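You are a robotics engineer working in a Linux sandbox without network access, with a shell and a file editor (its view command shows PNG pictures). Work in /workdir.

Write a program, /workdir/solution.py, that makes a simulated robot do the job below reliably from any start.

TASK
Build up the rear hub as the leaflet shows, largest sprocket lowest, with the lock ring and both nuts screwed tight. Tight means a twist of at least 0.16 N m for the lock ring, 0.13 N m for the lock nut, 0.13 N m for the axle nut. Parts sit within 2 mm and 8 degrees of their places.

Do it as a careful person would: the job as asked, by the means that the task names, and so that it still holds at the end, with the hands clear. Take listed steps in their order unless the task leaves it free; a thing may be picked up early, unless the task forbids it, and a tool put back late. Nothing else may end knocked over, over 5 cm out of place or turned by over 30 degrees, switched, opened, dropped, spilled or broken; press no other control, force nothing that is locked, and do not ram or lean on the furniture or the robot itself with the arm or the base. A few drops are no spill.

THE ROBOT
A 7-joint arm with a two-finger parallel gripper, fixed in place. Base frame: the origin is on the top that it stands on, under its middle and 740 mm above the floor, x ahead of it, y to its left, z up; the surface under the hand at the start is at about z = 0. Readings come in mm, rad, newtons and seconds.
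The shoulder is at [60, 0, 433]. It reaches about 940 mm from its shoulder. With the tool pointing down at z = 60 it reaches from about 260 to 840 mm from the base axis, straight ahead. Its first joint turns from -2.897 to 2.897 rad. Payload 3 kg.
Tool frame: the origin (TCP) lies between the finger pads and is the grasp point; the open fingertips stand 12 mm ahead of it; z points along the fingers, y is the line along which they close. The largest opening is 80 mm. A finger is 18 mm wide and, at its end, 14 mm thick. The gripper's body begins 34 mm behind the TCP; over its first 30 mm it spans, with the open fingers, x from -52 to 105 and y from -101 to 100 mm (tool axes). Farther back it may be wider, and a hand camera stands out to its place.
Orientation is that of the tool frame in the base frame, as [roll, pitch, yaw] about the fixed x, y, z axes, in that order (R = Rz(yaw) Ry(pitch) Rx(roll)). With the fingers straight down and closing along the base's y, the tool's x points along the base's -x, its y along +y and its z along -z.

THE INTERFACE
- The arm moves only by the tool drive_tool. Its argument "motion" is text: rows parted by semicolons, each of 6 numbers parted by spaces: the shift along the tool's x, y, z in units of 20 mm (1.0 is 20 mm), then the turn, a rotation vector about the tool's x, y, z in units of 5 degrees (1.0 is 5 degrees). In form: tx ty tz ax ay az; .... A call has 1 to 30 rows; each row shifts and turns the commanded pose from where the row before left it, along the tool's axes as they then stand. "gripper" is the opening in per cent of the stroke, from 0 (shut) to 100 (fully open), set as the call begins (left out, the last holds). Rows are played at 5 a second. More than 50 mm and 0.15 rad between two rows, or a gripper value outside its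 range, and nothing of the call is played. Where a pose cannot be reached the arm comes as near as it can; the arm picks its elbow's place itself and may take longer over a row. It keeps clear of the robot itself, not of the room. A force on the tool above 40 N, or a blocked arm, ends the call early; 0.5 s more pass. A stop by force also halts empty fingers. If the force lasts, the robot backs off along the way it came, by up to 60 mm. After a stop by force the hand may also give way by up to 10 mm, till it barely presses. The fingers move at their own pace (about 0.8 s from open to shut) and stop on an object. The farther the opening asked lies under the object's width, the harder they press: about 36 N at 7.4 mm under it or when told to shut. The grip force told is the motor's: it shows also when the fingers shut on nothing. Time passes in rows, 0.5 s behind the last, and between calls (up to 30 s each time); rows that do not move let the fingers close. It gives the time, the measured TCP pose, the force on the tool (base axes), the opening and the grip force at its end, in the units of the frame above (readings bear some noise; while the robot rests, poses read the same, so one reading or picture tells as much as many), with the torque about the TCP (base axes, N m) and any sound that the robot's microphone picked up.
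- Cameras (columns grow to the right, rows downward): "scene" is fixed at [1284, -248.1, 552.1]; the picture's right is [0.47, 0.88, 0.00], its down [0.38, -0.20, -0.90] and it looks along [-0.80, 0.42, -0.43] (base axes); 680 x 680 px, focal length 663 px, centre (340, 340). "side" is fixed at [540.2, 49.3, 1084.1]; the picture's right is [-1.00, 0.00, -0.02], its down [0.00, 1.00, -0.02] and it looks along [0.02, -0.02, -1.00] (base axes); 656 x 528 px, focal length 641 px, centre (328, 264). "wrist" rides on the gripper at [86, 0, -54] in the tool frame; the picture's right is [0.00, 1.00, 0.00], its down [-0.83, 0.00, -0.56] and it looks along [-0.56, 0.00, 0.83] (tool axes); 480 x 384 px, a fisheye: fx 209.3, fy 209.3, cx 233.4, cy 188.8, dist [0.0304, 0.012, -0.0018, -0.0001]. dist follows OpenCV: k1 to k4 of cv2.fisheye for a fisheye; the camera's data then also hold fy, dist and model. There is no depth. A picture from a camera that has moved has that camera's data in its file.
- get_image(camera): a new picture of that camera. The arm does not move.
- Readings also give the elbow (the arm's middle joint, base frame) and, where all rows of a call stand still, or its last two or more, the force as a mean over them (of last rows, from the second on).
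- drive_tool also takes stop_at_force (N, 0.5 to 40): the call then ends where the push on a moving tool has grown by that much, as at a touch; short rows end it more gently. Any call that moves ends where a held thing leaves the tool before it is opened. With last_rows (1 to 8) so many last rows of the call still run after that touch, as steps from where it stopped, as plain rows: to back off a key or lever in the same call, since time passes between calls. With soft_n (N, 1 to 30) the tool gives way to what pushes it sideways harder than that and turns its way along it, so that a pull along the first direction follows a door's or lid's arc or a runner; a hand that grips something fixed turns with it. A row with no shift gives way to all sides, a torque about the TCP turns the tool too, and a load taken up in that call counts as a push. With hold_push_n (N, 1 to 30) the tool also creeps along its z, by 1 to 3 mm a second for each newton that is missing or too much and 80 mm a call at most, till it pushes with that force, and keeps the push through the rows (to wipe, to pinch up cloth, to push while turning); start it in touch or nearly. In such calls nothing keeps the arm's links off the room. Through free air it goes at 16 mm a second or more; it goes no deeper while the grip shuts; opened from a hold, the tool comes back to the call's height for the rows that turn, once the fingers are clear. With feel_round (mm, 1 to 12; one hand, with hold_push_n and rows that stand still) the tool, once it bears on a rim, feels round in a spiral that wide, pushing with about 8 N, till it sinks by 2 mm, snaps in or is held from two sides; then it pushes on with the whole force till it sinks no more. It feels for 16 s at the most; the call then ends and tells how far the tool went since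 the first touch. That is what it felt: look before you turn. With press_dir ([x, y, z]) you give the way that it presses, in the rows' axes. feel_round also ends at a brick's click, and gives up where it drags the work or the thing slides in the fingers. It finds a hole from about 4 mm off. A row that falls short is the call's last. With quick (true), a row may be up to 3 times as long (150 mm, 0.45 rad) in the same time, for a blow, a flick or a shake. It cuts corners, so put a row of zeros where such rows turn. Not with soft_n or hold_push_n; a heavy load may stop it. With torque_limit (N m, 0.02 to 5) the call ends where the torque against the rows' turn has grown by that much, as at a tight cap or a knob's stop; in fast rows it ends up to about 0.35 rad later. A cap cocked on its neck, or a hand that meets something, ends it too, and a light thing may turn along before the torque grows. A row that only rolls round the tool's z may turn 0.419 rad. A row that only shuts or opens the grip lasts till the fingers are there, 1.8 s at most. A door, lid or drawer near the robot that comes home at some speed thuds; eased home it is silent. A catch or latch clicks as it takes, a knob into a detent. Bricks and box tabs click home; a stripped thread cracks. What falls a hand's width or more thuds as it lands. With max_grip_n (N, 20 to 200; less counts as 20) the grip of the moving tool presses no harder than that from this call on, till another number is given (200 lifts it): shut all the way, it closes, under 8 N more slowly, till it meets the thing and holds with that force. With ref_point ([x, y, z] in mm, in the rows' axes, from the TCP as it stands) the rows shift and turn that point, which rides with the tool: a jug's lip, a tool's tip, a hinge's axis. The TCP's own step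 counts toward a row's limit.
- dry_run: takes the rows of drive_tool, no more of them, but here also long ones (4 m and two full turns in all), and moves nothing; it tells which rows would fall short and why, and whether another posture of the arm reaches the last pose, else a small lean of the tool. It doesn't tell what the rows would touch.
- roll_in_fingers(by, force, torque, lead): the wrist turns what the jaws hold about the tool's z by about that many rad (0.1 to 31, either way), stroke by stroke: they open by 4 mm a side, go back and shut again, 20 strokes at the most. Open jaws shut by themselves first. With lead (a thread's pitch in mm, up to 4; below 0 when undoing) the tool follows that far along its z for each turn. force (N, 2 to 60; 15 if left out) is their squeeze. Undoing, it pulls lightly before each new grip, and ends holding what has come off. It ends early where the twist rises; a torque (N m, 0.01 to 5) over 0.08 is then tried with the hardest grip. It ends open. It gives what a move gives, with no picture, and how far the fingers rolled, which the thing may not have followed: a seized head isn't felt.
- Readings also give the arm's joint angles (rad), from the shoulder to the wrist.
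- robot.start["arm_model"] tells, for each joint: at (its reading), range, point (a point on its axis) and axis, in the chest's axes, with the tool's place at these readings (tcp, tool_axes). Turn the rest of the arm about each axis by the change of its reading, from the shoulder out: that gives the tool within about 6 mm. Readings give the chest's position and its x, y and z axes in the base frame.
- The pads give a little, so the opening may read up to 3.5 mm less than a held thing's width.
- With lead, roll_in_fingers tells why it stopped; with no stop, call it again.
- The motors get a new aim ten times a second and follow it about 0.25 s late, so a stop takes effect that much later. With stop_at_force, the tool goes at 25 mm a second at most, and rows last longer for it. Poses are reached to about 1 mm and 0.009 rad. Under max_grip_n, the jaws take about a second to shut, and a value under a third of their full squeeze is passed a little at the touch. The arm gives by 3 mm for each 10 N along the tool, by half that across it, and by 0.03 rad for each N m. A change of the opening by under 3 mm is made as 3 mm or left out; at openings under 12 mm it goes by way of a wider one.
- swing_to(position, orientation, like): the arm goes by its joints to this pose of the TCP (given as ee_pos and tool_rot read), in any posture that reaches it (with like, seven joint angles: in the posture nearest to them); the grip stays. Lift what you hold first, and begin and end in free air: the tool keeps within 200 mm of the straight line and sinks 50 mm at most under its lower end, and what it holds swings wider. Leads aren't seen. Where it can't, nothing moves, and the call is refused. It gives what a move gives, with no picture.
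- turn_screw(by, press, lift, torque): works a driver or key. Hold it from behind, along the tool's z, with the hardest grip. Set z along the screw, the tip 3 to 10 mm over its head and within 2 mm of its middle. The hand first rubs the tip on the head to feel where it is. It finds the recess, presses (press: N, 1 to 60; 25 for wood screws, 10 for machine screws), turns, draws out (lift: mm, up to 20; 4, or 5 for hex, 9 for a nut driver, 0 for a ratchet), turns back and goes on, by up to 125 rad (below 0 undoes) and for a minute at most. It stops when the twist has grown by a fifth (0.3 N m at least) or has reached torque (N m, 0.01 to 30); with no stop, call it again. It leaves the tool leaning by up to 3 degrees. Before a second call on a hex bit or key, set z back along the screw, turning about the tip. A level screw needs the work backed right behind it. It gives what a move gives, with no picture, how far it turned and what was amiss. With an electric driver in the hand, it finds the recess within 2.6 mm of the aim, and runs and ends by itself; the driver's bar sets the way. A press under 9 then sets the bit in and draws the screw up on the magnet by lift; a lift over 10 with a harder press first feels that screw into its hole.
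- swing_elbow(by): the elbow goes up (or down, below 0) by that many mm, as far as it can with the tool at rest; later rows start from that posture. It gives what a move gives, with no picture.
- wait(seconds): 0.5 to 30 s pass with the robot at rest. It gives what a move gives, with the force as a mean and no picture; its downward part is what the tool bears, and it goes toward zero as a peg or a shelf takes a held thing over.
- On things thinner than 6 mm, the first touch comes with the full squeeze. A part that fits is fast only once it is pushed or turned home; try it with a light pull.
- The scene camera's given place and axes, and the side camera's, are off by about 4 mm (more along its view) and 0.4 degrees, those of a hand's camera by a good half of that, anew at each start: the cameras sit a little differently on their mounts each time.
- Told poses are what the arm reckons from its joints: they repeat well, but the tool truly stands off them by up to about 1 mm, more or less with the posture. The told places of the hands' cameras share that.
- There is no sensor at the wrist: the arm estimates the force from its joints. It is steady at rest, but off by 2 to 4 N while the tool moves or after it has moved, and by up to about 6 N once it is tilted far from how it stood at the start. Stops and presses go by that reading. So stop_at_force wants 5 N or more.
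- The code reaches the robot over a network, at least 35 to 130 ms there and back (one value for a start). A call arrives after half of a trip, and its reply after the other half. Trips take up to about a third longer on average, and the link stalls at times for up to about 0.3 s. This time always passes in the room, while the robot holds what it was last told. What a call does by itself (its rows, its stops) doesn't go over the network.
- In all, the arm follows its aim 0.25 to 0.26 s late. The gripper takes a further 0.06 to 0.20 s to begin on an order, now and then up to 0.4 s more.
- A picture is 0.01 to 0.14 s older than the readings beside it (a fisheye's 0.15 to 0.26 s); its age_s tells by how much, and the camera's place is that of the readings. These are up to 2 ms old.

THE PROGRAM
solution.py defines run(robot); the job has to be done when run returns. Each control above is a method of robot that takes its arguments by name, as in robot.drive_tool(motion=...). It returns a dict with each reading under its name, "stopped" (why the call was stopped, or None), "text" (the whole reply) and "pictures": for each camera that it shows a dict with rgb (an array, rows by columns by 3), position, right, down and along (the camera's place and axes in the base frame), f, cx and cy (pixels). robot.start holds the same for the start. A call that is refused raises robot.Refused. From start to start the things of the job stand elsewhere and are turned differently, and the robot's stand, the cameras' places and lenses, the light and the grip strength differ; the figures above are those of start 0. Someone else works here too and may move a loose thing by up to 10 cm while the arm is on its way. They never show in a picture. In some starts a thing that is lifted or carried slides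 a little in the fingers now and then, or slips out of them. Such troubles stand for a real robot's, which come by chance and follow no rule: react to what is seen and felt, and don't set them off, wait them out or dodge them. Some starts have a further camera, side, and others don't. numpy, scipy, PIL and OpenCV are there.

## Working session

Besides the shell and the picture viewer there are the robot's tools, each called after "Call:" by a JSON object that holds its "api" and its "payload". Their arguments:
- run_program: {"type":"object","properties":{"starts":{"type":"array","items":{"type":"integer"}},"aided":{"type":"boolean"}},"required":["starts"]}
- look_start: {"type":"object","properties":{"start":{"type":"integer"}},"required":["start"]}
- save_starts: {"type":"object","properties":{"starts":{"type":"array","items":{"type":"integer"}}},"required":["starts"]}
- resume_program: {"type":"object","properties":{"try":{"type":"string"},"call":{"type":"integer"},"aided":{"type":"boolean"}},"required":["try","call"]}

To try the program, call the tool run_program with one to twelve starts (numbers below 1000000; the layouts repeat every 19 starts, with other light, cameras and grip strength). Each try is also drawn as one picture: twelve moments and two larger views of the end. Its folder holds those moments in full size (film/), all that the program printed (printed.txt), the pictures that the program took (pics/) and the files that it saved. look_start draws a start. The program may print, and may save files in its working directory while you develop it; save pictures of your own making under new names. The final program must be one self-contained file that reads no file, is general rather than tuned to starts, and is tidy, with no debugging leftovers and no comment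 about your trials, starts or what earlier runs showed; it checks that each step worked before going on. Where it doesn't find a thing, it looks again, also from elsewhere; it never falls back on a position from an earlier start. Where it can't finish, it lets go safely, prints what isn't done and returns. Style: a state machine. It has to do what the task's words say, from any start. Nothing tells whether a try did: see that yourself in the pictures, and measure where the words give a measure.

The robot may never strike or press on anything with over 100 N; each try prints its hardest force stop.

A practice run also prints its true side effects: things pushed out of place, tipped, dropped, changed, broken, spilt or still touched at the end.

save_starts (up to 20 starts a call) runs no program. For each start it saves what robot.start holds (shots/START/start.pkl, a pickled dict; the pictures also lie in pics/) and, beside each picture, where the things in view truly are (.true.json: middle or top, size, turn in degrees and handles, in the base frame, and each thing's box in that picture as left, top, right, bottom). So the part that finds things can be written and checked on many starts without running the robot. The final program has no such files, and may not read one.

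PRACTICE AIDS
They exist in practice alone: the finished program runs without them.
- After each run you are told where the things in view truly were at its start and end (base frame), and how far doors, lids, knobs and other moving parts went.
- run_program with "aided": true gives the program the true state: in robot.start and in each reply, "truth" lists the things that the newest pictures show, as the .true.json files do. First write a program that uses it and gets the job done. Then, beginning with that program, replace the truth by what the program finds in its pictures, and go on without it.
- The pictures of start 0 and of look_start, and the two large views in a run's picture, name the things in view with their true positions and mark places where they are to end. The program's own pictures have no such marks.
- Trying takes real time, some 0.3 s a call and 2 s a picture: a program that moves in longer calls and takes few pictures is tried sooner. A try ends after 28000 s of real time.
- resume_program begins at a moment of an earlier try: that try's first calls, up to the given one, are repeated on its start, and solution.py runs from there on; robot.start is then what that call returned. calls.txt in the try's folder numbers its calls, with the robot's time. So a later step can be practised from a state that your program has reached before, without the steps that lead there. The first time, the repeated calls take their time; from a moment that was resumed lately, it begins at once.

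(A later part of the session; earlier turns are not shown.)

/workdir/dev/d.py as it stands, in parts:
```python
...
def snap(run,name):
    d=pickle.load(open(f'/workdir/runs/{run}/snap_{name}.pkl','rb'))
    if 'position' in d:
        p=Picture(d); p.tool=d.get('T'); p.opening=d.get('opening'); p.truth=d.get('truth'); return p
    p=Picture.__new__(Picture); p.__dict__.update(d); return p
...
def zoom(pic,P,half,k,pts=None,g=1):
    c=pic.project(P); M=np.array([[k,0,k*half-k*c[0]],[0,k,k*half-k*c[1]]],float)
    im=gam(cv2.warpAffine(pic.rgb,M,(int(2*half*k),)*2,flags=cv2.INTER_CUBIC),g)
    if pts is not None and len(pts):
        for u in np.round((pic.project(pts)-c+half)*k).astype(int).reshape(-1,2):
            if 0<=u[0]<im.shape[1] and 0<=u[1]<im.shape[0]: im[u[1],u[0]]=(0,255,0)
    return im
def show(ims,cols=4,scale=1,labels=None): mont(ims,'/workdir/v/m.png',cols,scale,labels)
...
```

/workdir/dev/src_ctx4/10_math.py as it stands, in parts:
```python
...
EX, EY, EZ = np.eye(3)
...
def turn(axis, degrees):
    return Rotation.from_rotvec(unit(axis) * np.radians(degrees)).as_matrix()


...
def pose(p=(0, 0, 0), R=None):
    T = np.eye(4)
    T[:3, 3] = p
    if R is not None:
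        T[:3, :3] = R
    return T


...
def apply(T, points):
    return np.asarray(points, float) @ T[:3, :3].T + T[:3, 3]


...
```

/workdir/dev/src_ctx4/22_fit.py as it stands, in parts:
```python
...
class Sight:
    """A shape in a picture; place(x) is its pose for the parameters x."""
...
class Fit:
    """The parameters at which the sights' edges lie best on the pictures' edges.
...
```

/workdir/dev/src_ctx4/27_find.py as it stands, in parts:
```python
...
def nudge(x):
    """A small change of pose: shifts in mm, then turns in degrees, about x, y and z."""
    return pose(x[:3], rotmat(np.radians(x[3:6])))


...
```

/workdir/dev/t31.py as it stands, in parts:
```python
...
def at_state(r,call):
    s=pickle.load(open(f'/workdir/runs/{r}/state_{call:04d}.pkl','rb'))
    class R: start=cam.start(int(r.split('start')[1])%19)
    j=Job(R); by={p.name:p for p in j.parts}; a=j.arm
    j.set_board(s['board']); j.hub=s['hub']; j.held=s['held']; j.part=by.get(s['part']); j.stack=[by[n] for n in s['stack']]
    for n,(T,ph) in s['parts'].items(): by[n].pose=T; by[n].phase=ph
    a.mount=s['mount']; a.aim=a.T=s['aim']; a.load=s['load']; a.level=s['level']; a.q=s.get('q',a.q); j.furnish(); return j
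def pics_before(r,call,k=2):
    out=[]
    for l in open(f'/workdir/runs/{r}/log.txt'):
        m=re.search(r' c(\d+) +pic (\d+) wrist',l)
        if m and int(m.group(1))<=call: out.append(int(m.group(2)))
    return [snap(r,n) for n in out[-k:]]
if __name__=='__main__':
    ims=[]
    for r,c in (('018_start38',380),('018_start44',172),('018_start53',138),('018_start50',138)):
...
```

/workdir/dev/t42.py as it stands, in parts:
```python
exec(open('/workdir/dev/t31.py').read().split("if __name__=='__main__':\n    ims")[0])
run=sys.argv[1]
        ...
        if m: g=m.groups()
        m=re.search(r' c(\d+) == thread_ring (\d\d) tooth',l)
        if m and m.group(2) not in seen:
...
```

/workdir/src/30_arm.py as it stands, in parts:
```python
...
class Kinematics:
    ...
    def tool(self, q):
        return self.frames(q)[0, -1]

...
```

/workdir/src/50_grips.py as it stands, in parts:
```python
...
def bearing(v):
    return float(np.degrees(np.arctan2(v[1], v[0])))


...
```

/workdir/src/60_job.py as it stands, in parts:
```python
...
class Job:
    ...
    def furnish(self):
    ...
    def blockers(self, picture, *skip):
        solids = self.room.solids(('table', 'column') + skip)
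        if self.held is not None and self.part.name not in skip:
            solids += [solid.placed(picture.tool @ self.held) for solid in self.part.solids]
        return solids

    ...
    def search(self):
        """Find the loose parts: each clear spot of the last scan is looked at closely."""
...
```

View /workdir/start0/pics/000_side.png

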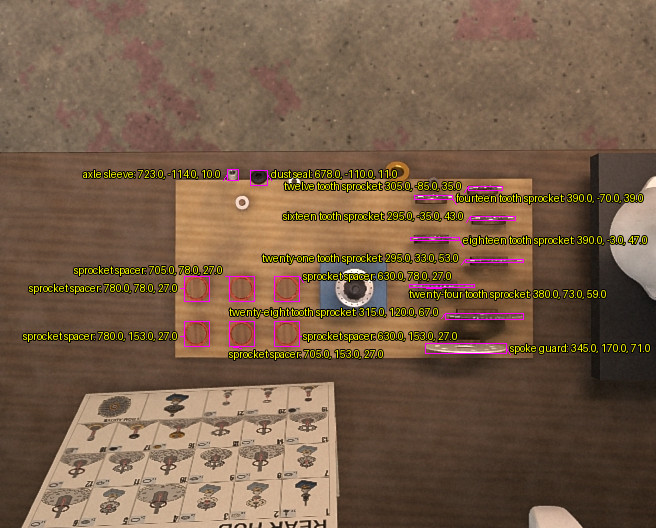

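```bash
cd /workdir && grep -n -B4 -A3 "left the tool" runs/0*/log.txt | grep -v "^--" | cut -c1-210 | grep -v "pic \|settle" | head -90
```

```text
runs/012_start4/log.txt-223- 425.0 c358 == take_cog 18 tooth sprocket real 738 cpu 39 
runs/012_start4/log.txt-225- 434.6 c365 18 tooth sprocket x[-0.8   0.31  0.1   0.11 -0.27 -0.04] err[0.07 0.15 0.22 0.32 0.3  0.16] score 0.48 sup 254  #47
runs/012_start4/log.txt-226- 438.9 c368 gripped 75.30 31.90 [-2.54  0.27  3.39] 
runs/012_start4/log.txt:227: 438.9 c369     drive_tool stopped in row 4: the held thing left the tool; the commanded pose is now the measured one []  
runs/012_start4/log.txt-228- 440.2 c369 Traceback (most recent call last):
runs/012_start4/log.txt-229-  File "solution.py", line 1419, in run
runs/012_start4/log.txt-230-    try: j.run()
runs/012_start4/log.txt-245-    arm.move(*[shifted(arm.aim, share * lift * EZ) for share in (0.1, 0.3, 1)], step=30)
runs/012_start4/log.txt-246-    ~~~~~~~~^^^^^^^^^^^^^^^^^^^^^^^^^^^^^^^^^^^^^^^^^^^^^^^^^^^^^^^^^^^^^^^^^^^^^^^^^^^^
runs/012_start4/log.txt-247-  File "solution.py", line 851, in move
runs/012_start4/log.txt-248-    raise Trouble('the arm was stopped: ' + self.reply['stopped'])
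runs/012_start4/log.txt:249:<run_path>.Trouble: the arm was stopped: stopped in row 4: the held thing left the tool; the commanded pose is now the measured one
runs/012_start4/log.txt-250- 
runs/017_start20/log.txt-126- 288.8 c97 dust seal x[ 0.18 -0.08 -0.32  0.   -0.    0.  ] err[0.09 0.09 0.13 0.01 0.01 0.01] score 0.60 sup 154  #48
runs/017_start20/log.txt:128: 291.3 c100     drive_tool stopped in row 2: the held thing left the tool; the commanded pose is now the measured one []  
runs/017_start20/log.txt-129- 292.9 c100 gripped 23.40 19.40 [-0.11  0.3  11.46] 
runs/017_start20/log.txt-130- 294.3 c101 == onto_axle dust seal real 407 cpu 88 
runs/018_start38/log.txt-145- 369.8 c137 dust seal x[-0.04 -0.06  0.02  0.   -0.    0.  ] err[0.1  0.08 0.13 0.01 0.01 0.01] score 0.65 sup 167  #46
runs/018_start38/log.txt:147: 372.6 c140     drive_tool stopped in row 3: the held thing left the tool; the commanded pose is now the measured one []  
runs/018_start38/log.txt-148- 374.5 c140 gripped 24.40 0.40 [ 0.06  0.05 11.17] 
runs/018_start38/log.txt-149- 375.8 c141 == onto_axle dust seal real 928 cpu 111 
runs/018_start41/log.txt:147: 356.6 c125     drive_tool stopped in row 3: the held thing left the tool; the commanded pose is now the measured one []  
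runs/018_start41/log.txt-148- 358.1 c125 gripped 24.50 0.10 [ 0.66  0.11 11.36] 
runs/018_start41/log.txt-149- 359.5 c126 == onto_axle dust seal real 941 cpu 122 
runs/018_start48/log.txt-127- 334.4 c111 dust seal x[ 0.4   0.23 -0.1  -0.   -0.    0.  ] err[0.1  0.08 0.12 0.01 0.01 0.01] score 0.66 sup 170  #48
runs/018_start48/log.txt:131: 340.7 c116     drive_tool stopped in row 3: the held thing left the tool; the commanded pose is now the measured one []  
runs/018_start48/log.txt-132- 342.4 c116 gripped 25.60 3.60 [-0.04 -0.16 11.35] 
runs/018_start48/log.txt-133- 343.7 c117 == onto_axle dust seal real 902 cpu 112 
runs/018_start54/log.txt-131- 363.7 c121 dust seal x[-0.21  0.01 -0.14  0.06 -1.57  0.  ] err[0.1  0.08 0.12 0.63 0.71 0.01] score 0.55 sup 195  #48
runs/018_start54/log.txt:133: 366.4 c124     drive_tool stopped in row 3: the held thing left the tool; the commanded pose is now the measured one []  
runs/018_start54/log.txt-134- 368.1 c124 gripped 25.50 5.00 [ 0.15 -0.33 11.37] 
runs/018_start54/log.txt-135- 369.5 c125 == stand_up dust seal real 960 cpu 119 
runs/018_start54/log.txt-136- 373.9 c128 set down False [-0.37 -0.72 -0.36] 
runs/020_start57/log.txt-524- 956.3 c530 dust seal x[ 0.08  0.09 -0.27 -1.01 -1.09  0.  ] err[0.1  0.08 0.12 0.71 0.76 0.01] score 0.50 sup 174  #162
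runs/020_start57/log.txt:526: 959.4 c533     drive_tool stopped in row 3: the held thing left the tool; the commanded pose is now the measured one []  
runs/020_start57/log.txt-527- 960.9 c533 gripped 22.10 29.00 [ 0.2   0.07 11.11] 
runs/020_start57/log.txt-528- 962.3 c534 == stand_up dust seal real 1466 cpu 159 
runs/020_start57/log.txt-529- 966.9 c537 set down False [-0.02 -0.38 -0.43] 
runs/020_start58/log.txt-627-1120.7 c630 gripped 26.10 5.10 [ 0.15  0.32 11.2 ] 
runs/020_start58/log.txt-628-1122.1 c631 == carry dust seal real 1568 cpu 241 
runs/020_start58/log.txt-629-1122.1 c631 == onto_axle dust seal real 1568 cpu 241 
runs/020_start58/log.txt:630:1125.8 c634     drive_tool stopped in row 2: the held thing left the tool; the commanded pose is now the measured one []  
runs/020_start58/log.txt:631:1126.9 c634 TROUBLE the arm was stopped: stopped in row 2: the held thing left the tool; the commanded pose is now the measured one 
runs/020_start58/log.txt-632-1126.9 c634 == recover dust seal real 1573 cpu 241 
runs/020_start58/log.txt-633-1128.7 c636 == carry dust seal real 1575 cpu 241 
runs/020_start58/log.txt-634-1128.7 c636 == onto_axle dust seal real 1575 cpu 241 
runs/020_start61/log.txt-329- 542.9 c366 gripped 59.20 22.60 [-5.14 -0.22  3.87] 
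runs/020_start61/log.txt:330: 542.9 c367     drive_tool stopped in row 3: the held thing left the tool; the commanded pose is now the measured one []  
runs/020_start61/log.txt:331: 544.1 c367 TROUBLE the arm was stopped: stopped in row 3: the held thing left the tool; the commanded pose is now the measured one 
runs/020_start61/log.txt-332- 544.1 c367 == recover 14 tooth sprocket real 713 cpu 50 
runs/020_start61/log.txt-333- 548.0 c370 == locate 14 tooth sprocket real 716 cpu 50 
runs/020_start61/log.txt-573-1025.8 c592 gripped 26.30 4.10 [ 0.11 -0.01 11.9 ] 
runs/020_start61/log.txt-574-1027.9 c593 == carry dust seal real 1778 cpu 141 
runs/020_start61/log.txt-575-1027.9 c593 == onto_axle dust seal real 1778 cpu 141 
runs/020_start61/log.txt:576:1029.3 c595     swing_to the held thing left the tool; the commanded pose is now the measured one ['heard: thud']  
runs/020_start61/log.txt:577:1031.1 c595 TROUBLE the arm was stopped: the held thing left the tool; the commanded pose is now the measured one 
runs/020_start61/log.txt-578-1031.1 c595 == recover dust seal real 1783 cpu 142 
runs/020_start61/log.txt-579-1032.1 c596 == carry dust seal real 1784 cpu 142 
runs/020_start61/log.txt-580-1032.1 c596 == onto_axle dust seal real 1784 cpu 142 
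runs/020_start64/log.txt-16-  25.4 c19 spoke guard x[ 0.07 -0.25 -0.92 -0.03 -0.14 -0.18] err[0.08 0.07 0.05 0.07 0.07 0.19] score 0.54 sup 586  #4
runs/020_start64/log.txt-18-  30.0 c22 gripped 1.70 32.50 [-0.01  0.16 56.  ] 
runs/020_start64/log.txt:19:  30.0 c23     drive_tool stopped in row 5: the held thing left the tool; the commanded pose is now the measured one []  
runs/020_start64/log.txt:20:  31.6 c23 TROUBLE the arm was stopped: stopped in row 5: the held thing left the tool; the commanded pose is now the measured one 
runs/020_start64/log.txt-21-  31.6 c23 == recover spoke guard real 32 cpu 6 
runs/020_start64/log.txt-22-  34.7 c26 == locate spoke guard real 33 cpu 6 
runs/020_start65/log.txt-364- 583.7 c414 held x[ 0.09 -0.19  1.1   1.04  0.08  1.39] err[0.04 0.04 0.2  0.54 0.61 0.11] score 0.53 sup 532  #105
runs/020_start65/log.txt-365- 583.7 c414 hub x[ 0.45 -0.57  0.06 -0.  ] err[0.11 0.17 0.34 0.5 ] score 0.45 sup 110  #106
runs/020_start65/log.txt:366: 583.7 c415     drive_tool stopped in row 5: the held thing left the tool; the commanded pose is now the measured one []  
runs/020_start65/log.txt:367: 585.9 c415 TROUBLE the arm was stopped: stopped in row 5: the held thing left the tool; the commanded pose is now the measured one 
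runs/020_start65/log.txt-368- 585.9 c415 == recover 12 tooth sprocket real 643 cpu 58 
runs/020_start65/log.txt-369- 588.2 c417 == locate 12 tooth sprocket real 652 cpu 58 
runs/020_start65/log.txt-562-1038.8 c611 axle sleeve x[-0.02  0.1  -0.35  0.    0.   -0.  ] err[0.11 0.1  0.14 0.01 0.01 0.01] score 0.76 sup 116  #162
runs/020_start65/log.txt-565-1044.7 c615 gripped 15.80 36.40 [0.25 0.21 9.77] 
runs/020_start65/log.txt:566:1044.7 c616     drive_tool stopped in row 4: the held thing left the tool; the commanded pose is now the measured one []  
runs/020_start65/log.txt:567:1046.0 c616 TROUBLE the arm was stopped: stopped in row 4: the held thing left the tool; the commanded pose is now the measured one 
runs/020_start65/log.txt-568-1046.0 c616 == recover axle sleeve real 1553 cpu 186 
runs/020_start65/log.txt-569-1049.3 c619 == locate axle sleeve real 1554 cpu 186 
runs/020_start65/log.txt-570-1049.3 c619 == search axle sleeve real 1554 cpu 186 
runs/020_start71/log.txt-29-  56.2 c39    -> False [  0.12  -0.32 148.93] low 150 [-6.0, -2.5, -3.6] 
runs/020_start71/log.txt:30:  57.2 c41     drive_tool stopped in row 3: the held thing left the tool; the commanded pose is now the measured one []  
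runs/020_start71/log.txt:31:  58.2 c41 TROUBLE the arm was stopped: stopped in row 3: the held thing left the tool; the commanded pose is now the measured one 
runs/020_start71/log.txt-32-  58.2 c41 == recover spoke guard real 72 cpu 8 
runs/020_start71/log.txt-33-  61.3 c44 == locate spoke guard real 74 cpu 8 
runs/020_start74/log.txt-94- 150.1 c106 24 tooth sprocket x[ 0.03  0.19  0.21 -0.06  0.08 -0.1 ] err[0.12 0.09 0.06 0.1  0.09 0.15] score 0.40 sup 426  #24
runs/020_start74/log.txt-96- 154.8 c109 gripped 1.60 37.30 [-0.1   0.13 44.29] 
runs/020_start74/log.txt:97: 154.8 c110     drive_tool stopped in row 4: the held thing left the tool; the commanded pose is now the measured one []  
runs/020_start74/log.txt:98: 156.0 c110 TROUBLE the arm was stopped: stopped in row 4: the held thing left the tool; the commanded pose is now the measured one 
runs/020_start74/log.txt-99- 156.0 c110 == recover 24 tooth sprocket real 154 cpu 20 
runs/020_start74/log.txt-100- 159.2 c113 == locate 24 tooth sprocket real 157 cpu 20 
runs/020_start74/log.txt-465- 736.7 c478 lock ring x[-0.21 -0.18 -0.14 -0.24  0.32  0.  ] err[0.09 0.1  0.09 0.28 0.27 0.01] score 0.62 sup 263  #156
```

```bash
cd /workdir && for s in 57 58 61 63 64 65 68 70 71 72 74 75; do echo "--- $s"; cat runs/020_start$s/printed.txt | cut -c1-300; done; sed -n 20,30p runs/020_start64/calls.txt | cut -c1-250
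```

```text
--- 57
The hub is built up.
stack 20 real 2743
--- 58
Not done (the axle nut does not go home): axle nut
stack 19 real 6928
--- 61
The hub is built up.
stack 20 real 3167
--- 63
The hub is built up.
stack 20 real 2706
--- 64
Not done (the arm was stopped: stopped in row 5: the held thing left the tool; the commanded pose is now the measured one): spoke guard, 28 tooth sprocket
stack 0 real 41
--- 65
The hub is built up.
stack 20 real 2933
--- 68
Not done (out of reach): 16 tooth sprocket, spacer 5
stack 9 real 486
--- 70
Not done (out of reach): 16 tooth sprocket, spacer 5
stack 9 real 423
--- 71
Not done (the 16 tooth sprocket is not in the hand): 16 tooth sprocket, spacer 5
stack 9 real 1425
--- 72
Not done (the 18 tooth sprocket is not in the hand): 18 tooth sprocket, spacer 4
stack 7 real 507
--- 74
Not done (the lock nut does not stand where it was put): lock nut, washer
stack 17 real 2037
--- 75
The hub is built up.
stack 20 real 2956
20 26.8 s drive_tool
21 28.6 s drive_tool
22 30.0 s drive_tool
23 31.6 s drive_tool
24 32.7 s drive_tool
25 33.9 s drive_tool
26 34.7 s drive_tool
27 36.8 s drive_tool
28 37.0 s get_image
29 37.2 s get_image
30 37.4 s get_image
```

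```bash
cd /workdir && cp -r src dev/src_ctx5 && cat > dev/t43.py <<'E'
exec(open('/workdir/dev/t31.py').read().split("if __name__=='__main__':\n    ims")[0])
import multiprocessing as mp
def job(a):
    r,call,name,nums=a
    j=at_state(r,call); part=j.part; held=j.held; pics=[snap(r,n) for n in nums]
    j.hub=pics[0].hub; j.furnish()
    pitch=360/part.teeth
    out=[]
    for use in (pics[:2],pics[2:3]):
        if not use: continue
        sights=[Sight(p,part.shape,lambda x,T=p.tool:T@held@nudge(x),j.blockers(p,part.name)) for p in use]
        sc=[]
        for k in np.arange(-2,2.1,.5):
            H=held@pose(R=turn(EZ,k*pitch))
            s2=[Sight(p,part.shape,lambda x,T=p.tool@H:T@nudge(x),j.blockers(p,part.name)) for p in use]
            f=Fit(s2,(1.5,1.5,1,3,3,3),search=1500); sc.append((f.score,k*pitch+f.x[5]))
        t=[t for t in use[-1].truth if t['name'].endswith('sprocket') and abs(t['size'][0]-2*part.radius)<3]
        dy=(t[0]['yaw']-bearing((use[-1].tool@held)[:3,0])+180)%360-180 if t else np.nan
        out.append('%s true %.0f best %.0f'%(np.array([s[0] for s in sc])*100//1,dy,max(sc)[1]))
    return '%s %s %s'%(r[9:],name,' || '.join(out))
A=[]
for d in sorted(glob.glob('/workdir/runs/020_*')):
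    r=os.path.basename(d); L=open(d+'/log.txt').read().split('\n'); seen=set()
    for i,l in enumerate(L):
        m=re.search(r' c(\d+) == thread_ring (\d\d) tooth',l)
        if m and m.group(2) not in seen:
            seen.add(m.group(2)); nums=[]
            for l2 in L[i+1:i+16]:
                if '==' in l2: break
                k=re.search(r'pic (\d+) wrist',l2)
                if k: nums.append(int(k.group(1)))
            if len(nums)>=2: A.append((r,int(m.group(1)),m.group(2),nums))
with mp.Pool(os.cpu_count()) as p:
    for s in p.map(job,A): print(s.replace('. ',' ').replace('.]',']'))
E
nproc; time OMP_NUM_THREADS=1 python dev/t43.py
```

```text
2
57 18 [14 31 15 58 14 31 15 58 14] true -10 best -10 || [15 24 15 60 15 24 15 60 15] true -10 best -10
57 16 [43 15 32 17 47 13 32 21 43] true -0 best 0 || [54 23 38 18 60 15 38 26 54] true -0 best 0
57 14 [42 31 38 16 52 17 39 28 41] true -1 best -1 || [40 34 36 16 58 17 36 33 41] true -0 best -1
57 12 [35 28 39 17 48 16 42 29 35] true -0 best 0 || [37 28 47 18 61 17 47 28 38] true 0 best 0
58 18 [56 14 31 13 56 14 32 13 56] true -0 best 40 || [55 15 24 15 55 16 24 15 55] true -0 best -0
58 16 [51 24 36 55 55 36 36 22 51] true -2 best -2 || [53 23 34 20 59 16 35 53 53] true -3 best -3
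58 14 [32 24 31 16 41 17 30 24 33] true 2 best 1 || [38 35 34 17 55 17 34 35 38] true 2 best 2
58 12 [32 24 38 15 47 15 37 24 31] true 2 best 1 || [40 34 52 18 66 17 51 36 40] true 2 best 2
61 18 [58 13 33 13 58 13 33 14 58] true -0 best -40 || [59 14 29 12 60 13 28 13 60] true -0 best 0
61 16 [53 20 44 15 55 16 45 18 52] true -0 best -0 || [52 21 39 18 57 16 40 23 52] true -0 best -0
61 14 [42 31 38 23 54 18 39 31 41] true 1 best 1 || [44 34 41 17 61 24 40 34 45] true 0 best 1
61 12 [42 20 46 16 53 16 46 24 42] true 1 best 1 || [42 26 48 16 59 15 50 23 41] true 2 best 1
63 18 [56 13 31 11 56 13 31 12 56] true -0 best 40 || [56 14 24 13 56 14 24 12 56] true -0 best -0
63 16 [40 19 31 17 42 15 31 16 40] true -0 best -0 || [54 23 36 15 60 15 36 24 54] true -0 best -0
63 14 [39 27 36 17 50 12 36 27 38] true 1 best 1 || [40 33 34 14 55 15 34 33 39] true 1 best 1
63 12 [39 20 43 13 50 13 43 22 38] true 0 best 1 || [40 22 46 15 56 14 46 29 40] true 1 best 1
65 18 [56 12 31 13 56 13 32 13 56] true 1 best 40 || [56 14 25 13 56 14 25 13 57] true 1 best 40
65 16 [50 19 44 15 53 15 44 18 50] true 0 best 0 || [50 22 38 17 54 17 38 23 49] true 1 best 0
65 14 [41 28 38 17 51 16 38 28 41] true 0 best -0 || [39 32 36 15 55 18 34 33 39] true 0 best 0
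65 12 [41 19 46 15 52 16 45 24 40] true 2 best 1
68 18 [58 13 33 14 58 14 33 14 58] true -0 best -0 || [59 14 27 14 59 15 28 14 59] true -1 best 40
70 18 [54 12 30 13 54 12 30 13 54] true -0 best -40 || [58 13 28 14 58 13 27 14 58] true -1 best 40
71 18 [57 16 32 14 57 15 33 14 57] true -1 best 0 || [57 15 24 16 57 18 24 16 56] true -1 best -0
71 16 [34 41 41 16 32 16 45 13 32] true 19 best 20 || [48 59 59 43 43 23 65 43 43] true 19 best 19
72 18 [30 12 55 12 29 12 54 12 30] true -19 best -19 || [20 12 53 12 20 12 54 13 20] true -20 best 21
74 18 [58 13 29 15 58 14 29 14 58] true -0 best 40 || [60 15 25 17 59 15 25 17 60] true 0 best -40
74 16 [42 20 32 14 46 15 32 20 43] true 0 best -0 || [54 23 35 14 60 20 35 23 54] true 0 best -0
74 14 [40 29 38 18 52 16 37 30 41] true -1 best -0 || [42 35 38 17 58 17 37 34 41] true -0 best -0
74 12 [41 19 44 14 51 15 44 19 40] true -0 best -0 || [40 25 46 15 56 14 46 22 40] true 0 best 0
75 18 [12 20 37 37 12 22 38 38 12] true -13 best 27
75 16 [42 17 33 13 46 12 32 15 42] true 0 best -0 || [49 28 35 21 54 13 35 27 49] true 0 best -0
75 14 [40 27 36 15 49 16 37 27 38] true -1 best -0 || [41 34 37 16 56 15 37 33 41] true 0 best -0
75 12 [32 24 39 16 48 17 38 26 33] true 0 best 0 || [38 27 46 17 58 17 46 25 38] true 0 best 0
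real	0m58.129s
user	1m42.192s
sys	0m3.564s
```

```bash
cd /workdir && cat > dev/t44.py <<'E'
import glob,re,os,sys,numpy as np
for d in sorted(sum([glob.glob('/workdir/runs/%s_*'%r) for r in sys.argv[1:]],[])):
    st=None; out=[]; seen=set(); n=0
    for l in open(d+'/log.txt'):
        m=re.search(r'== (\w+) (.*) real',l)
        if m: st=m.groups()
        m=re.search(r'TRUE-guess \[(.*?)\] z (\d+) yaw (\S+) \(guess (\S+)\) tilt (\d+)',l)
        if m and st and st[0] in('thread_plate','thread_ring','onto_axle') and st[1] not in seen:
            seen.add(st[1]); n+=1; v=np.array(m.group(1).split(),float); dy=(float(m.group(3))-float(m.group(4))+180)%360-180
            if 'tooth' not in st[1]: dy=0
            if np.linalg.norm(v[:2])>2.2 or abs(v[2])>2.5 or abs(dy)>2.5 or int(m.group(5))>6: out.append('%s %s dy%.0f t%s'%(st[1][:8],v.round(1),dy,m.group(5)))
    print(os.path.basename(d),n,' | '.join(out))
E
python dev/t44.py 013 015 018 020 | cut -c1-260
```

```text
013_start1 14 
013_start11 9 
013_start14 14 18 tooth [0.3 0.1 0.5] dy-10 t1 | 16 tooth [-0.5 -0.6 -4.2] dy-1 t2
013_start17 8 
013_start4 6 spacer 1 [0.2 2.4 1. ] dy0 t0 | spacer 2 [1.4 2.2 1.2] dy0 t1 | 21 tooth [-2.9 -1.1 -0.8] dy-0 t0
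013_start6 8 18 tooth [-0.4 -1.   0.7] dy-9 t1
015_start20 0 
015_start21 0 
015_start22 0 
015_start24 0 
015_start26 0 
015_start27 0 
015_start28 0 
015_start31 0 
015_start32 0 
015_start34 0 
015_start35 0 
015_start37 0 
018_start38 2 
018_start40 2 dust sea [-0.2  0.2  3. ] dy0 t3
018_start41 2 
018_start43 2 
018_start44 1 dust sea [ 0.6 -0.7  2.7] dy0 t1
018_start45 2 
018_start47 2 
018_start48 2 
018_start50 1 dust sea [-0.2 -0.4  3.4] dy0 t3
018_start53 0 
018_start54 2 dust sea [-0.4  0.4  2.6] dy0 t0
018_start56 2 dust sea [-0.2 -0.5  2.9] dy0 t1
020_start57 16 18 tooth [-0.2 -0.2 -0.2] dy-10 t1
020_start58 16 16 tooth [ 0.8 -1.  -4.9] dy-2 t3 | spacer 6 [-0.1  3.3 -0.1] dy0 t1 | dust sea [ -0.    0.4 -44.2] dy0 t0
020_start61 16 dust sea [ -47.9  165.4 -204.6] dy0 t0
020_start63 16 dust sea [0.4 0.5 3.3] dy0 t1 | axle sle [ 0.4 -0.1  0.6] dy0 t180
020_start64 0 
020_start65 16 dust sea [ 0.5 -0.4  3. ] dy0 t2
020_start68 9 
020_start70 9 
020_start71 10 28 tooth [-2.2  0.3  0.5] dy-0 t0 | 16 tooth [-0.6 -0.4 -0. ] dy20 t1
020_start72 8 18 tooth [ 0.9 -0.2 -1.5] dy-19 t0
020_start74 16 
020_start75 16 18 tooth [-0.3  0.1 -1.5] dy-13 t1
```

```bash
cd /workdir && grep -n "== screw_down axle nut" -A22 runs/020_start58/log.txt | cut -c1-330 | head -40; grep -n "rolled" runs/020_start57/log.txt | cut -c1-330 | tail -12
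```

```text
769:1467.7 c760 == screw_down axle nut real 2239 cpu 255 
770-1469.5 c761 settle [-0.03  0.17 -0.23] 0.21 
771-1469.5 c762     roll_in_fingers  [] t: 1527.5 
772-1527.5 c762 rolled 14.99  height 207.60 tcp [ -0.13  -0.23 213.57] 
773-1529.3 c763 settle [0.17 0.37 0.36] 0.16 
774-1529.3 c764     roll_in_fingers  [] t: 1578.9 
775-1578.9 c764 rolled 14.99  height 205.21 tcp [ -0.12   0.27 211.77] 
776-1580.7 c765 settle [0.07 0.17 0.84] 0.31 
777-1580.7 c766     roll_in_fingers the force on the tool passed its limit at 40 N (the readings are from after the stop); the commanded pose is now the measured one [] t: 1619.3 
778-1619.3 c766 rolled 7.75 the force on the tool passed its limit at 40 N (the readings are from after the stop); the commanded pose is now the measured one height 202.82 tcp [ -0.13  -0.33 210.67] 
779-1621.1 c767 settle [-0.13 -0.33 -0.42] 0.09 
780-1621.1 c768     roll_in_fingers the twist at the wrist rose to the torque asked for [] t: 1632.1 
781-1632.1 c768 rolled 0.04 the twist at the wrist rose to the torque asked for height 201.59 tcp [ -0.13  -0.33 210.57] 
782-1633.9 c769 settle [-0.03 -0.33 -0.52] 0.02 
783-1633.9 c770     roll_in_fingers  [] t: 1648.1 
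784-1648.1 c770 rolled 0.59  height 201.58 tcp [ -0.13  -0.13 210.47] 
785-1649.9 c771 settle [-0.13 -0.13  0.77] 0.03 
786-1649.9 c772     roll_in_fingers  [] t: 1718.8 
787-1718.8 c772 rolled 11.75  height 201.49 tcp [  0.48   0.67 210.77] 
788-1720.6 c773 settle [-0.23 -0.33  0.27] 0.40 
789-1720.6 c774     roll_in_fingers the twist at the wrist rose to the torque asked for [] t: 1776.7 
790-1776.7 c774 rolled 7.26 the twist at the wrist rose to the torque asked for height 199.62 tcp [  0.17  -0.13 210.57] 
791-1778.5 c775 settle [ 0.27 -0.23  0.57] 0.15 
--
801:1847.8 c781 == screw_down axle nut real 3403 cpu 257 
802-1851.1 c782 settle [0.13 0.1  0.14] 0.09 
803-1851.1 c783     roll_in_fingers the twist at the wrist rose to the torque asked for [] t: 1906.2 
804-1906.2 c783 rolled 6.41 the twist at the wrist rose to the torque asked for height 201.25 tcp [ -0.47  -0.2  210.54] 
805-1908.0 c784 settle [ 0.23 -0.3   0.44] 0.17 
806-1908.0 c785     roll_in_fingers  [] t: 1914.4 
807-1914.4 c785 rolled 0.59  height 200.23 tcp [ -0.08  -0.7  211.34] 
808-1916.2 c786 settle [0.03 0.2  0.34] 0.35 
809-1916.2 c787     roll_in_fingers the twist at the wrist rose to the torque asked for [] t: 1985.3 
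810-1985.3 c787 rolled 5.83 the twist at the wrist rose to the torque asked for height 200.13 tcp [ -0.47  -0.3  210.34] 
811-1987.1 c788 settle [-0.37  0.6   0.54] 0.19 
812-1988.9 c789 settle [ 0.03 -0.7   0.14] 0.24 
813-1990.7 c790 settle [ 0.03  0.2  -0.06] 0.24 
814-1990.7 c791     roll_in_fingers  [] t: 1997.1 
815-1997.1 c791 rolled 0.59  height 199.21 tcp [  0.53   0.09 210.54] 
816-1998.8 c792 settle [0.03 0.1  0.24] 0.12 
506: 885.1 c515 rolled 14.99  height 167.99 tcp [  0.47   0.21 176.35] 
509: 923.7 c517 rolled 3.58 the twist at the wrist rose to the torque asked for height 165.60 tcp [ -0.14  -0.48 176.15] 
512: 938.0 c519 rolled 0.02 the twist at the wrist rose to the torque asked for height 165.03 tcp [  0.46  -0.09 176.35] 
627:1172.8 c636 rolled 14.99  height 197.38 tcp [ -0.1   -0.26 203.31] 
630:1225.5 c638 rolled 14.99  height 194.99 tcp [  0.1   -0.16 202.41] 
633:1292.0 c640 rolled 9.51 the twist at the wrist rose to the torque asked for height 192.60 tcp [  0.2    0.14 199.61] 
636:1305.3 c642 rolled 0.02 the twist at the wrist rose to the torque asked for height 191.09 tcp [  0.31   0.43 201.31] 
699:1440.1 c702 rolled 14.99  height 208.04 tcp [  0.38   0.43 214.63] 
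702:1500.9 c704 rolled 14.99  height 205.66 tcp [ -0.32   0.43 212.53] 
705:1548.1 c706 rolled 7.75 the twist at the wrist rose to the torque asked for height 203.27 tcp [  0.58   0.72 211.03] 
708:1561.6 c708 rolled 0.04 the twist at the wrist rose to the torque asked for height 202.04 tcp [  0.18  -0.27 212.23] 
```

```bash
cd /workdir && sed -n 792,801p runs/020_start58/log.txt | cut -c1-250; grep -n "gripped" runs/020_start58/log.txt | tail -4; for s in 57 61 63 65 75; do echo $s $(grep gripped runs/020_start$s/log.txt | tail -1 | cut -c1-40); grep rolled runs/020_start$s/log.txt | awk '{printf "%s%s ", $4, ($5=="the"? "T":"")}'; echo; done; grep rolled runs/020_start58/log.txt | awk '{printf "%s%s ", $4, ($5=="the"? substr($6,1,1):"")}'; echo; grep -h rolled runs/018_*/log.txt | awk '{printf "%s%s ", $4, ($5=="the"? substr($6,1,1):"")}'; grep -c . runs/020_start58/calls.txt; ls runs/020_start58 | grep -v "pkl"
```

```text
1778.5 c776     roll_in_fingers  [] t: 1784.9 
1784.9 c776 rolled 0.59  height 198.47 tcp [  0.17  -0.03 211.57] 
1786.7 c777 settle [-0.03 -0.23 -0.83] 0.43 
1786.7 c778     roll_in_fingers the twist at the wrist rose to the torque asked for [] t: 1845.7 
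1845.7 c778 rolled 3.47 the twist at the wrist rose to the torque asked for height 198.37 tcp [ -0.03  -0.73 210.37] 
1845.7 c778 == check_on_axle axle nut real 3399 cpu 255 
1847.8 c781   pic 155 wrist  db [-0.1  -0.83  0.27] 
1847.8 c781 hub x[ 0.65  0.17  0.06 -0.24] err[0.23 0.45 0.35 0.41] score 0.55 sup 22  #238
1847.8 c781 on axle (np.float64(0.5612367649609387), np.float64(201.24741379339275)) [0.56 0.53 0.42 0.47 0.37 0.43 0.24 0.23 0.19 0.24 0.23 0.19 0.24 0.17 0.2  0.14 0.15 0.18] 
1847.8 c781 == screw_down axle nut real 3403 cpu 257 
660:1163.7 c659 gripped 16.20 25.20 [0.11 0.19 9.75] 
685:1200.0 c684 gripped 16.50 25.20 [0.12 0.12 9.92] 
727:1412.4 c721 gripped 21.90 24.90 [-0.09 -0.06  9.04] 
754:1448.2 c747 gripped 16.50 24.70 [-0.4  -0.09  9.52] 
57 1369.8 c688 gripped 16.20 42.10 [ 0.02 -
14.99 3.58T 0.02T 14.99 14.99 9.51T 0.02T 14.99 14.99 7.75T 0.04T 
61 1627.4 c853 gripped 16.60 23.00 [-0.
14.99 3.67T 0.02T 14.99 14.99 7.89T 0.04T 14.99 14.99 7.50T 0.02T 
63 1435.1 c747 gripped 16.20 43.90 [-0.06
14.99 3.40T 0.04T 14.99 14.99 7.84T 0.02T 14.99 14.99 7.84T 0.02T 
65 1536.7 c808 gripped 16.20 35.80 [-0.22
14.99 3.40T 0.02T 14.99 14.99 7.37T 0.04T 14.99 14.99 7.52T 0.04T 
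75 1440.5 c744 gripped 16.50 28.60 [-0.15 -
14.99 3.56T 0.02T 14.99 14.99 7.84T 0.04T 14.99 14.99 7.16T 0.59 0.04T 0.04T 
14.99 3.56t 0.02t 14.99 14.99 7.92t 0.04t 14.99 14.99 7.75f 0.04t 0.59 11.75 7.26t 0.59 3.47t 6.41t 0.59 5.83t 0.59 1.41t 0.59 2.44t 0.59 2.09t 8.45t 0.59 1.41t 0.59 14.99 0.21t 0.59 5.13t 0.59 1.41t 0.59 12.41 2.98t 0.59 1.40t 0.59 2.44t 0.59 3.42t 0.59 14.96 0.04t 0.59 7.40t 0.59 2.44t 0.59 
14.99 3.56t 0.02t 14.99 3.56t 0.04t 14.99 14.99 7.54t 0.04t 14.99 14.99 7.61t 0.04t 14.99 3.40t 0.02t 14.99 14.99 7.63t 0.59 0.04t 0.02t 14.99 14.99 7.75t 0.04t 14.99 3.58t 0.02t 14.99 14.99 7.77t 0.04t 14.99 14.99 7.77t 0.04t 14.99 3.51t 0.02t 14.99 3.65t 0.02t 14.99 14.99 7.59t 0.04t 14.99 14.99 7.59t 0.04t 14.99 3.77t 0.02t 14.99 14.99 7.16 0.59t 0.59 0.37t 0.02t 14.99 14.99 7.68t 0.04t 14.99 3.67t 0.02t 14.99 14.99 7.66t 0.04t 14.99 14.99 7.87t 0.04t 14.99 3.77t 0.02t 14.99 3.72t 0.02t 14.99 3.58t 0.02t 14.99 14.99 8.32t 0.02t 14.99 14.99 7.84t 0.02t 14.99 3.56t 0.02t 14.99 14.99 7.75t 0.02t 14.99 14.99 7.37t 0.02t 941
calls.txt
film
film.png
log.txt
pics
printed.txt
solution.py
```

```bash
cd /workdir && cat > dev/t45.py <<'E'
exec(open('/workdir/dev/t31.py').read().split("if __name__=='__main__':\n    ims")[0])
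r='020_start58'; ims=[]
L=[l for l in open(f'/workdir/runs/{r}/log.txt') if re.search(r'pic (\d+) wrist',l)]
for l in L[-9:]:
    p=snap(r,re.search(r'pic (\d+)',l).group(1)); ims.append(zoom(p,apply(p.hub,(0,0,195)),45,3.3,None,.6)); print(l[:30],p.hub[:3,3],bearing(p.hub[:3,0]))
show(ims,5)
E
python dev/t45.py
```

```text
3038.0 c908   pic 165 wrist  d [519.9   73.44  -0.01] -5.016202160279259
3042.4 c912   pic 166 wrist  d [519.82  73.61   0.24] -4.848739857273114
3047.5 c917   pic 167 wrist  d [519.85  73.51  -0.02] -4.815436653199903
3051.7 c921   pic 168 wrist  d [519.81  73.71   0.18] -4.689718650899589
3057.3 c926   pic 169 wrist  d [519.77  73.37   0.04] -4.760103402588236
3061.7 c930   pic 170 wrist  d [519.8   73.72   0.26] -4.743297378272225
3066.8 c935   pic 171 wrist  d [519.79  73.37  -0.01] -4.6947076975949775
3066.8 c936   pic 172 wrist  d [519.9   73.55   0.26] -4.57781904649255
3070.7 c940   pic 174 wrist  d [519.9   73.55   0.26] -4.57781904649255
```

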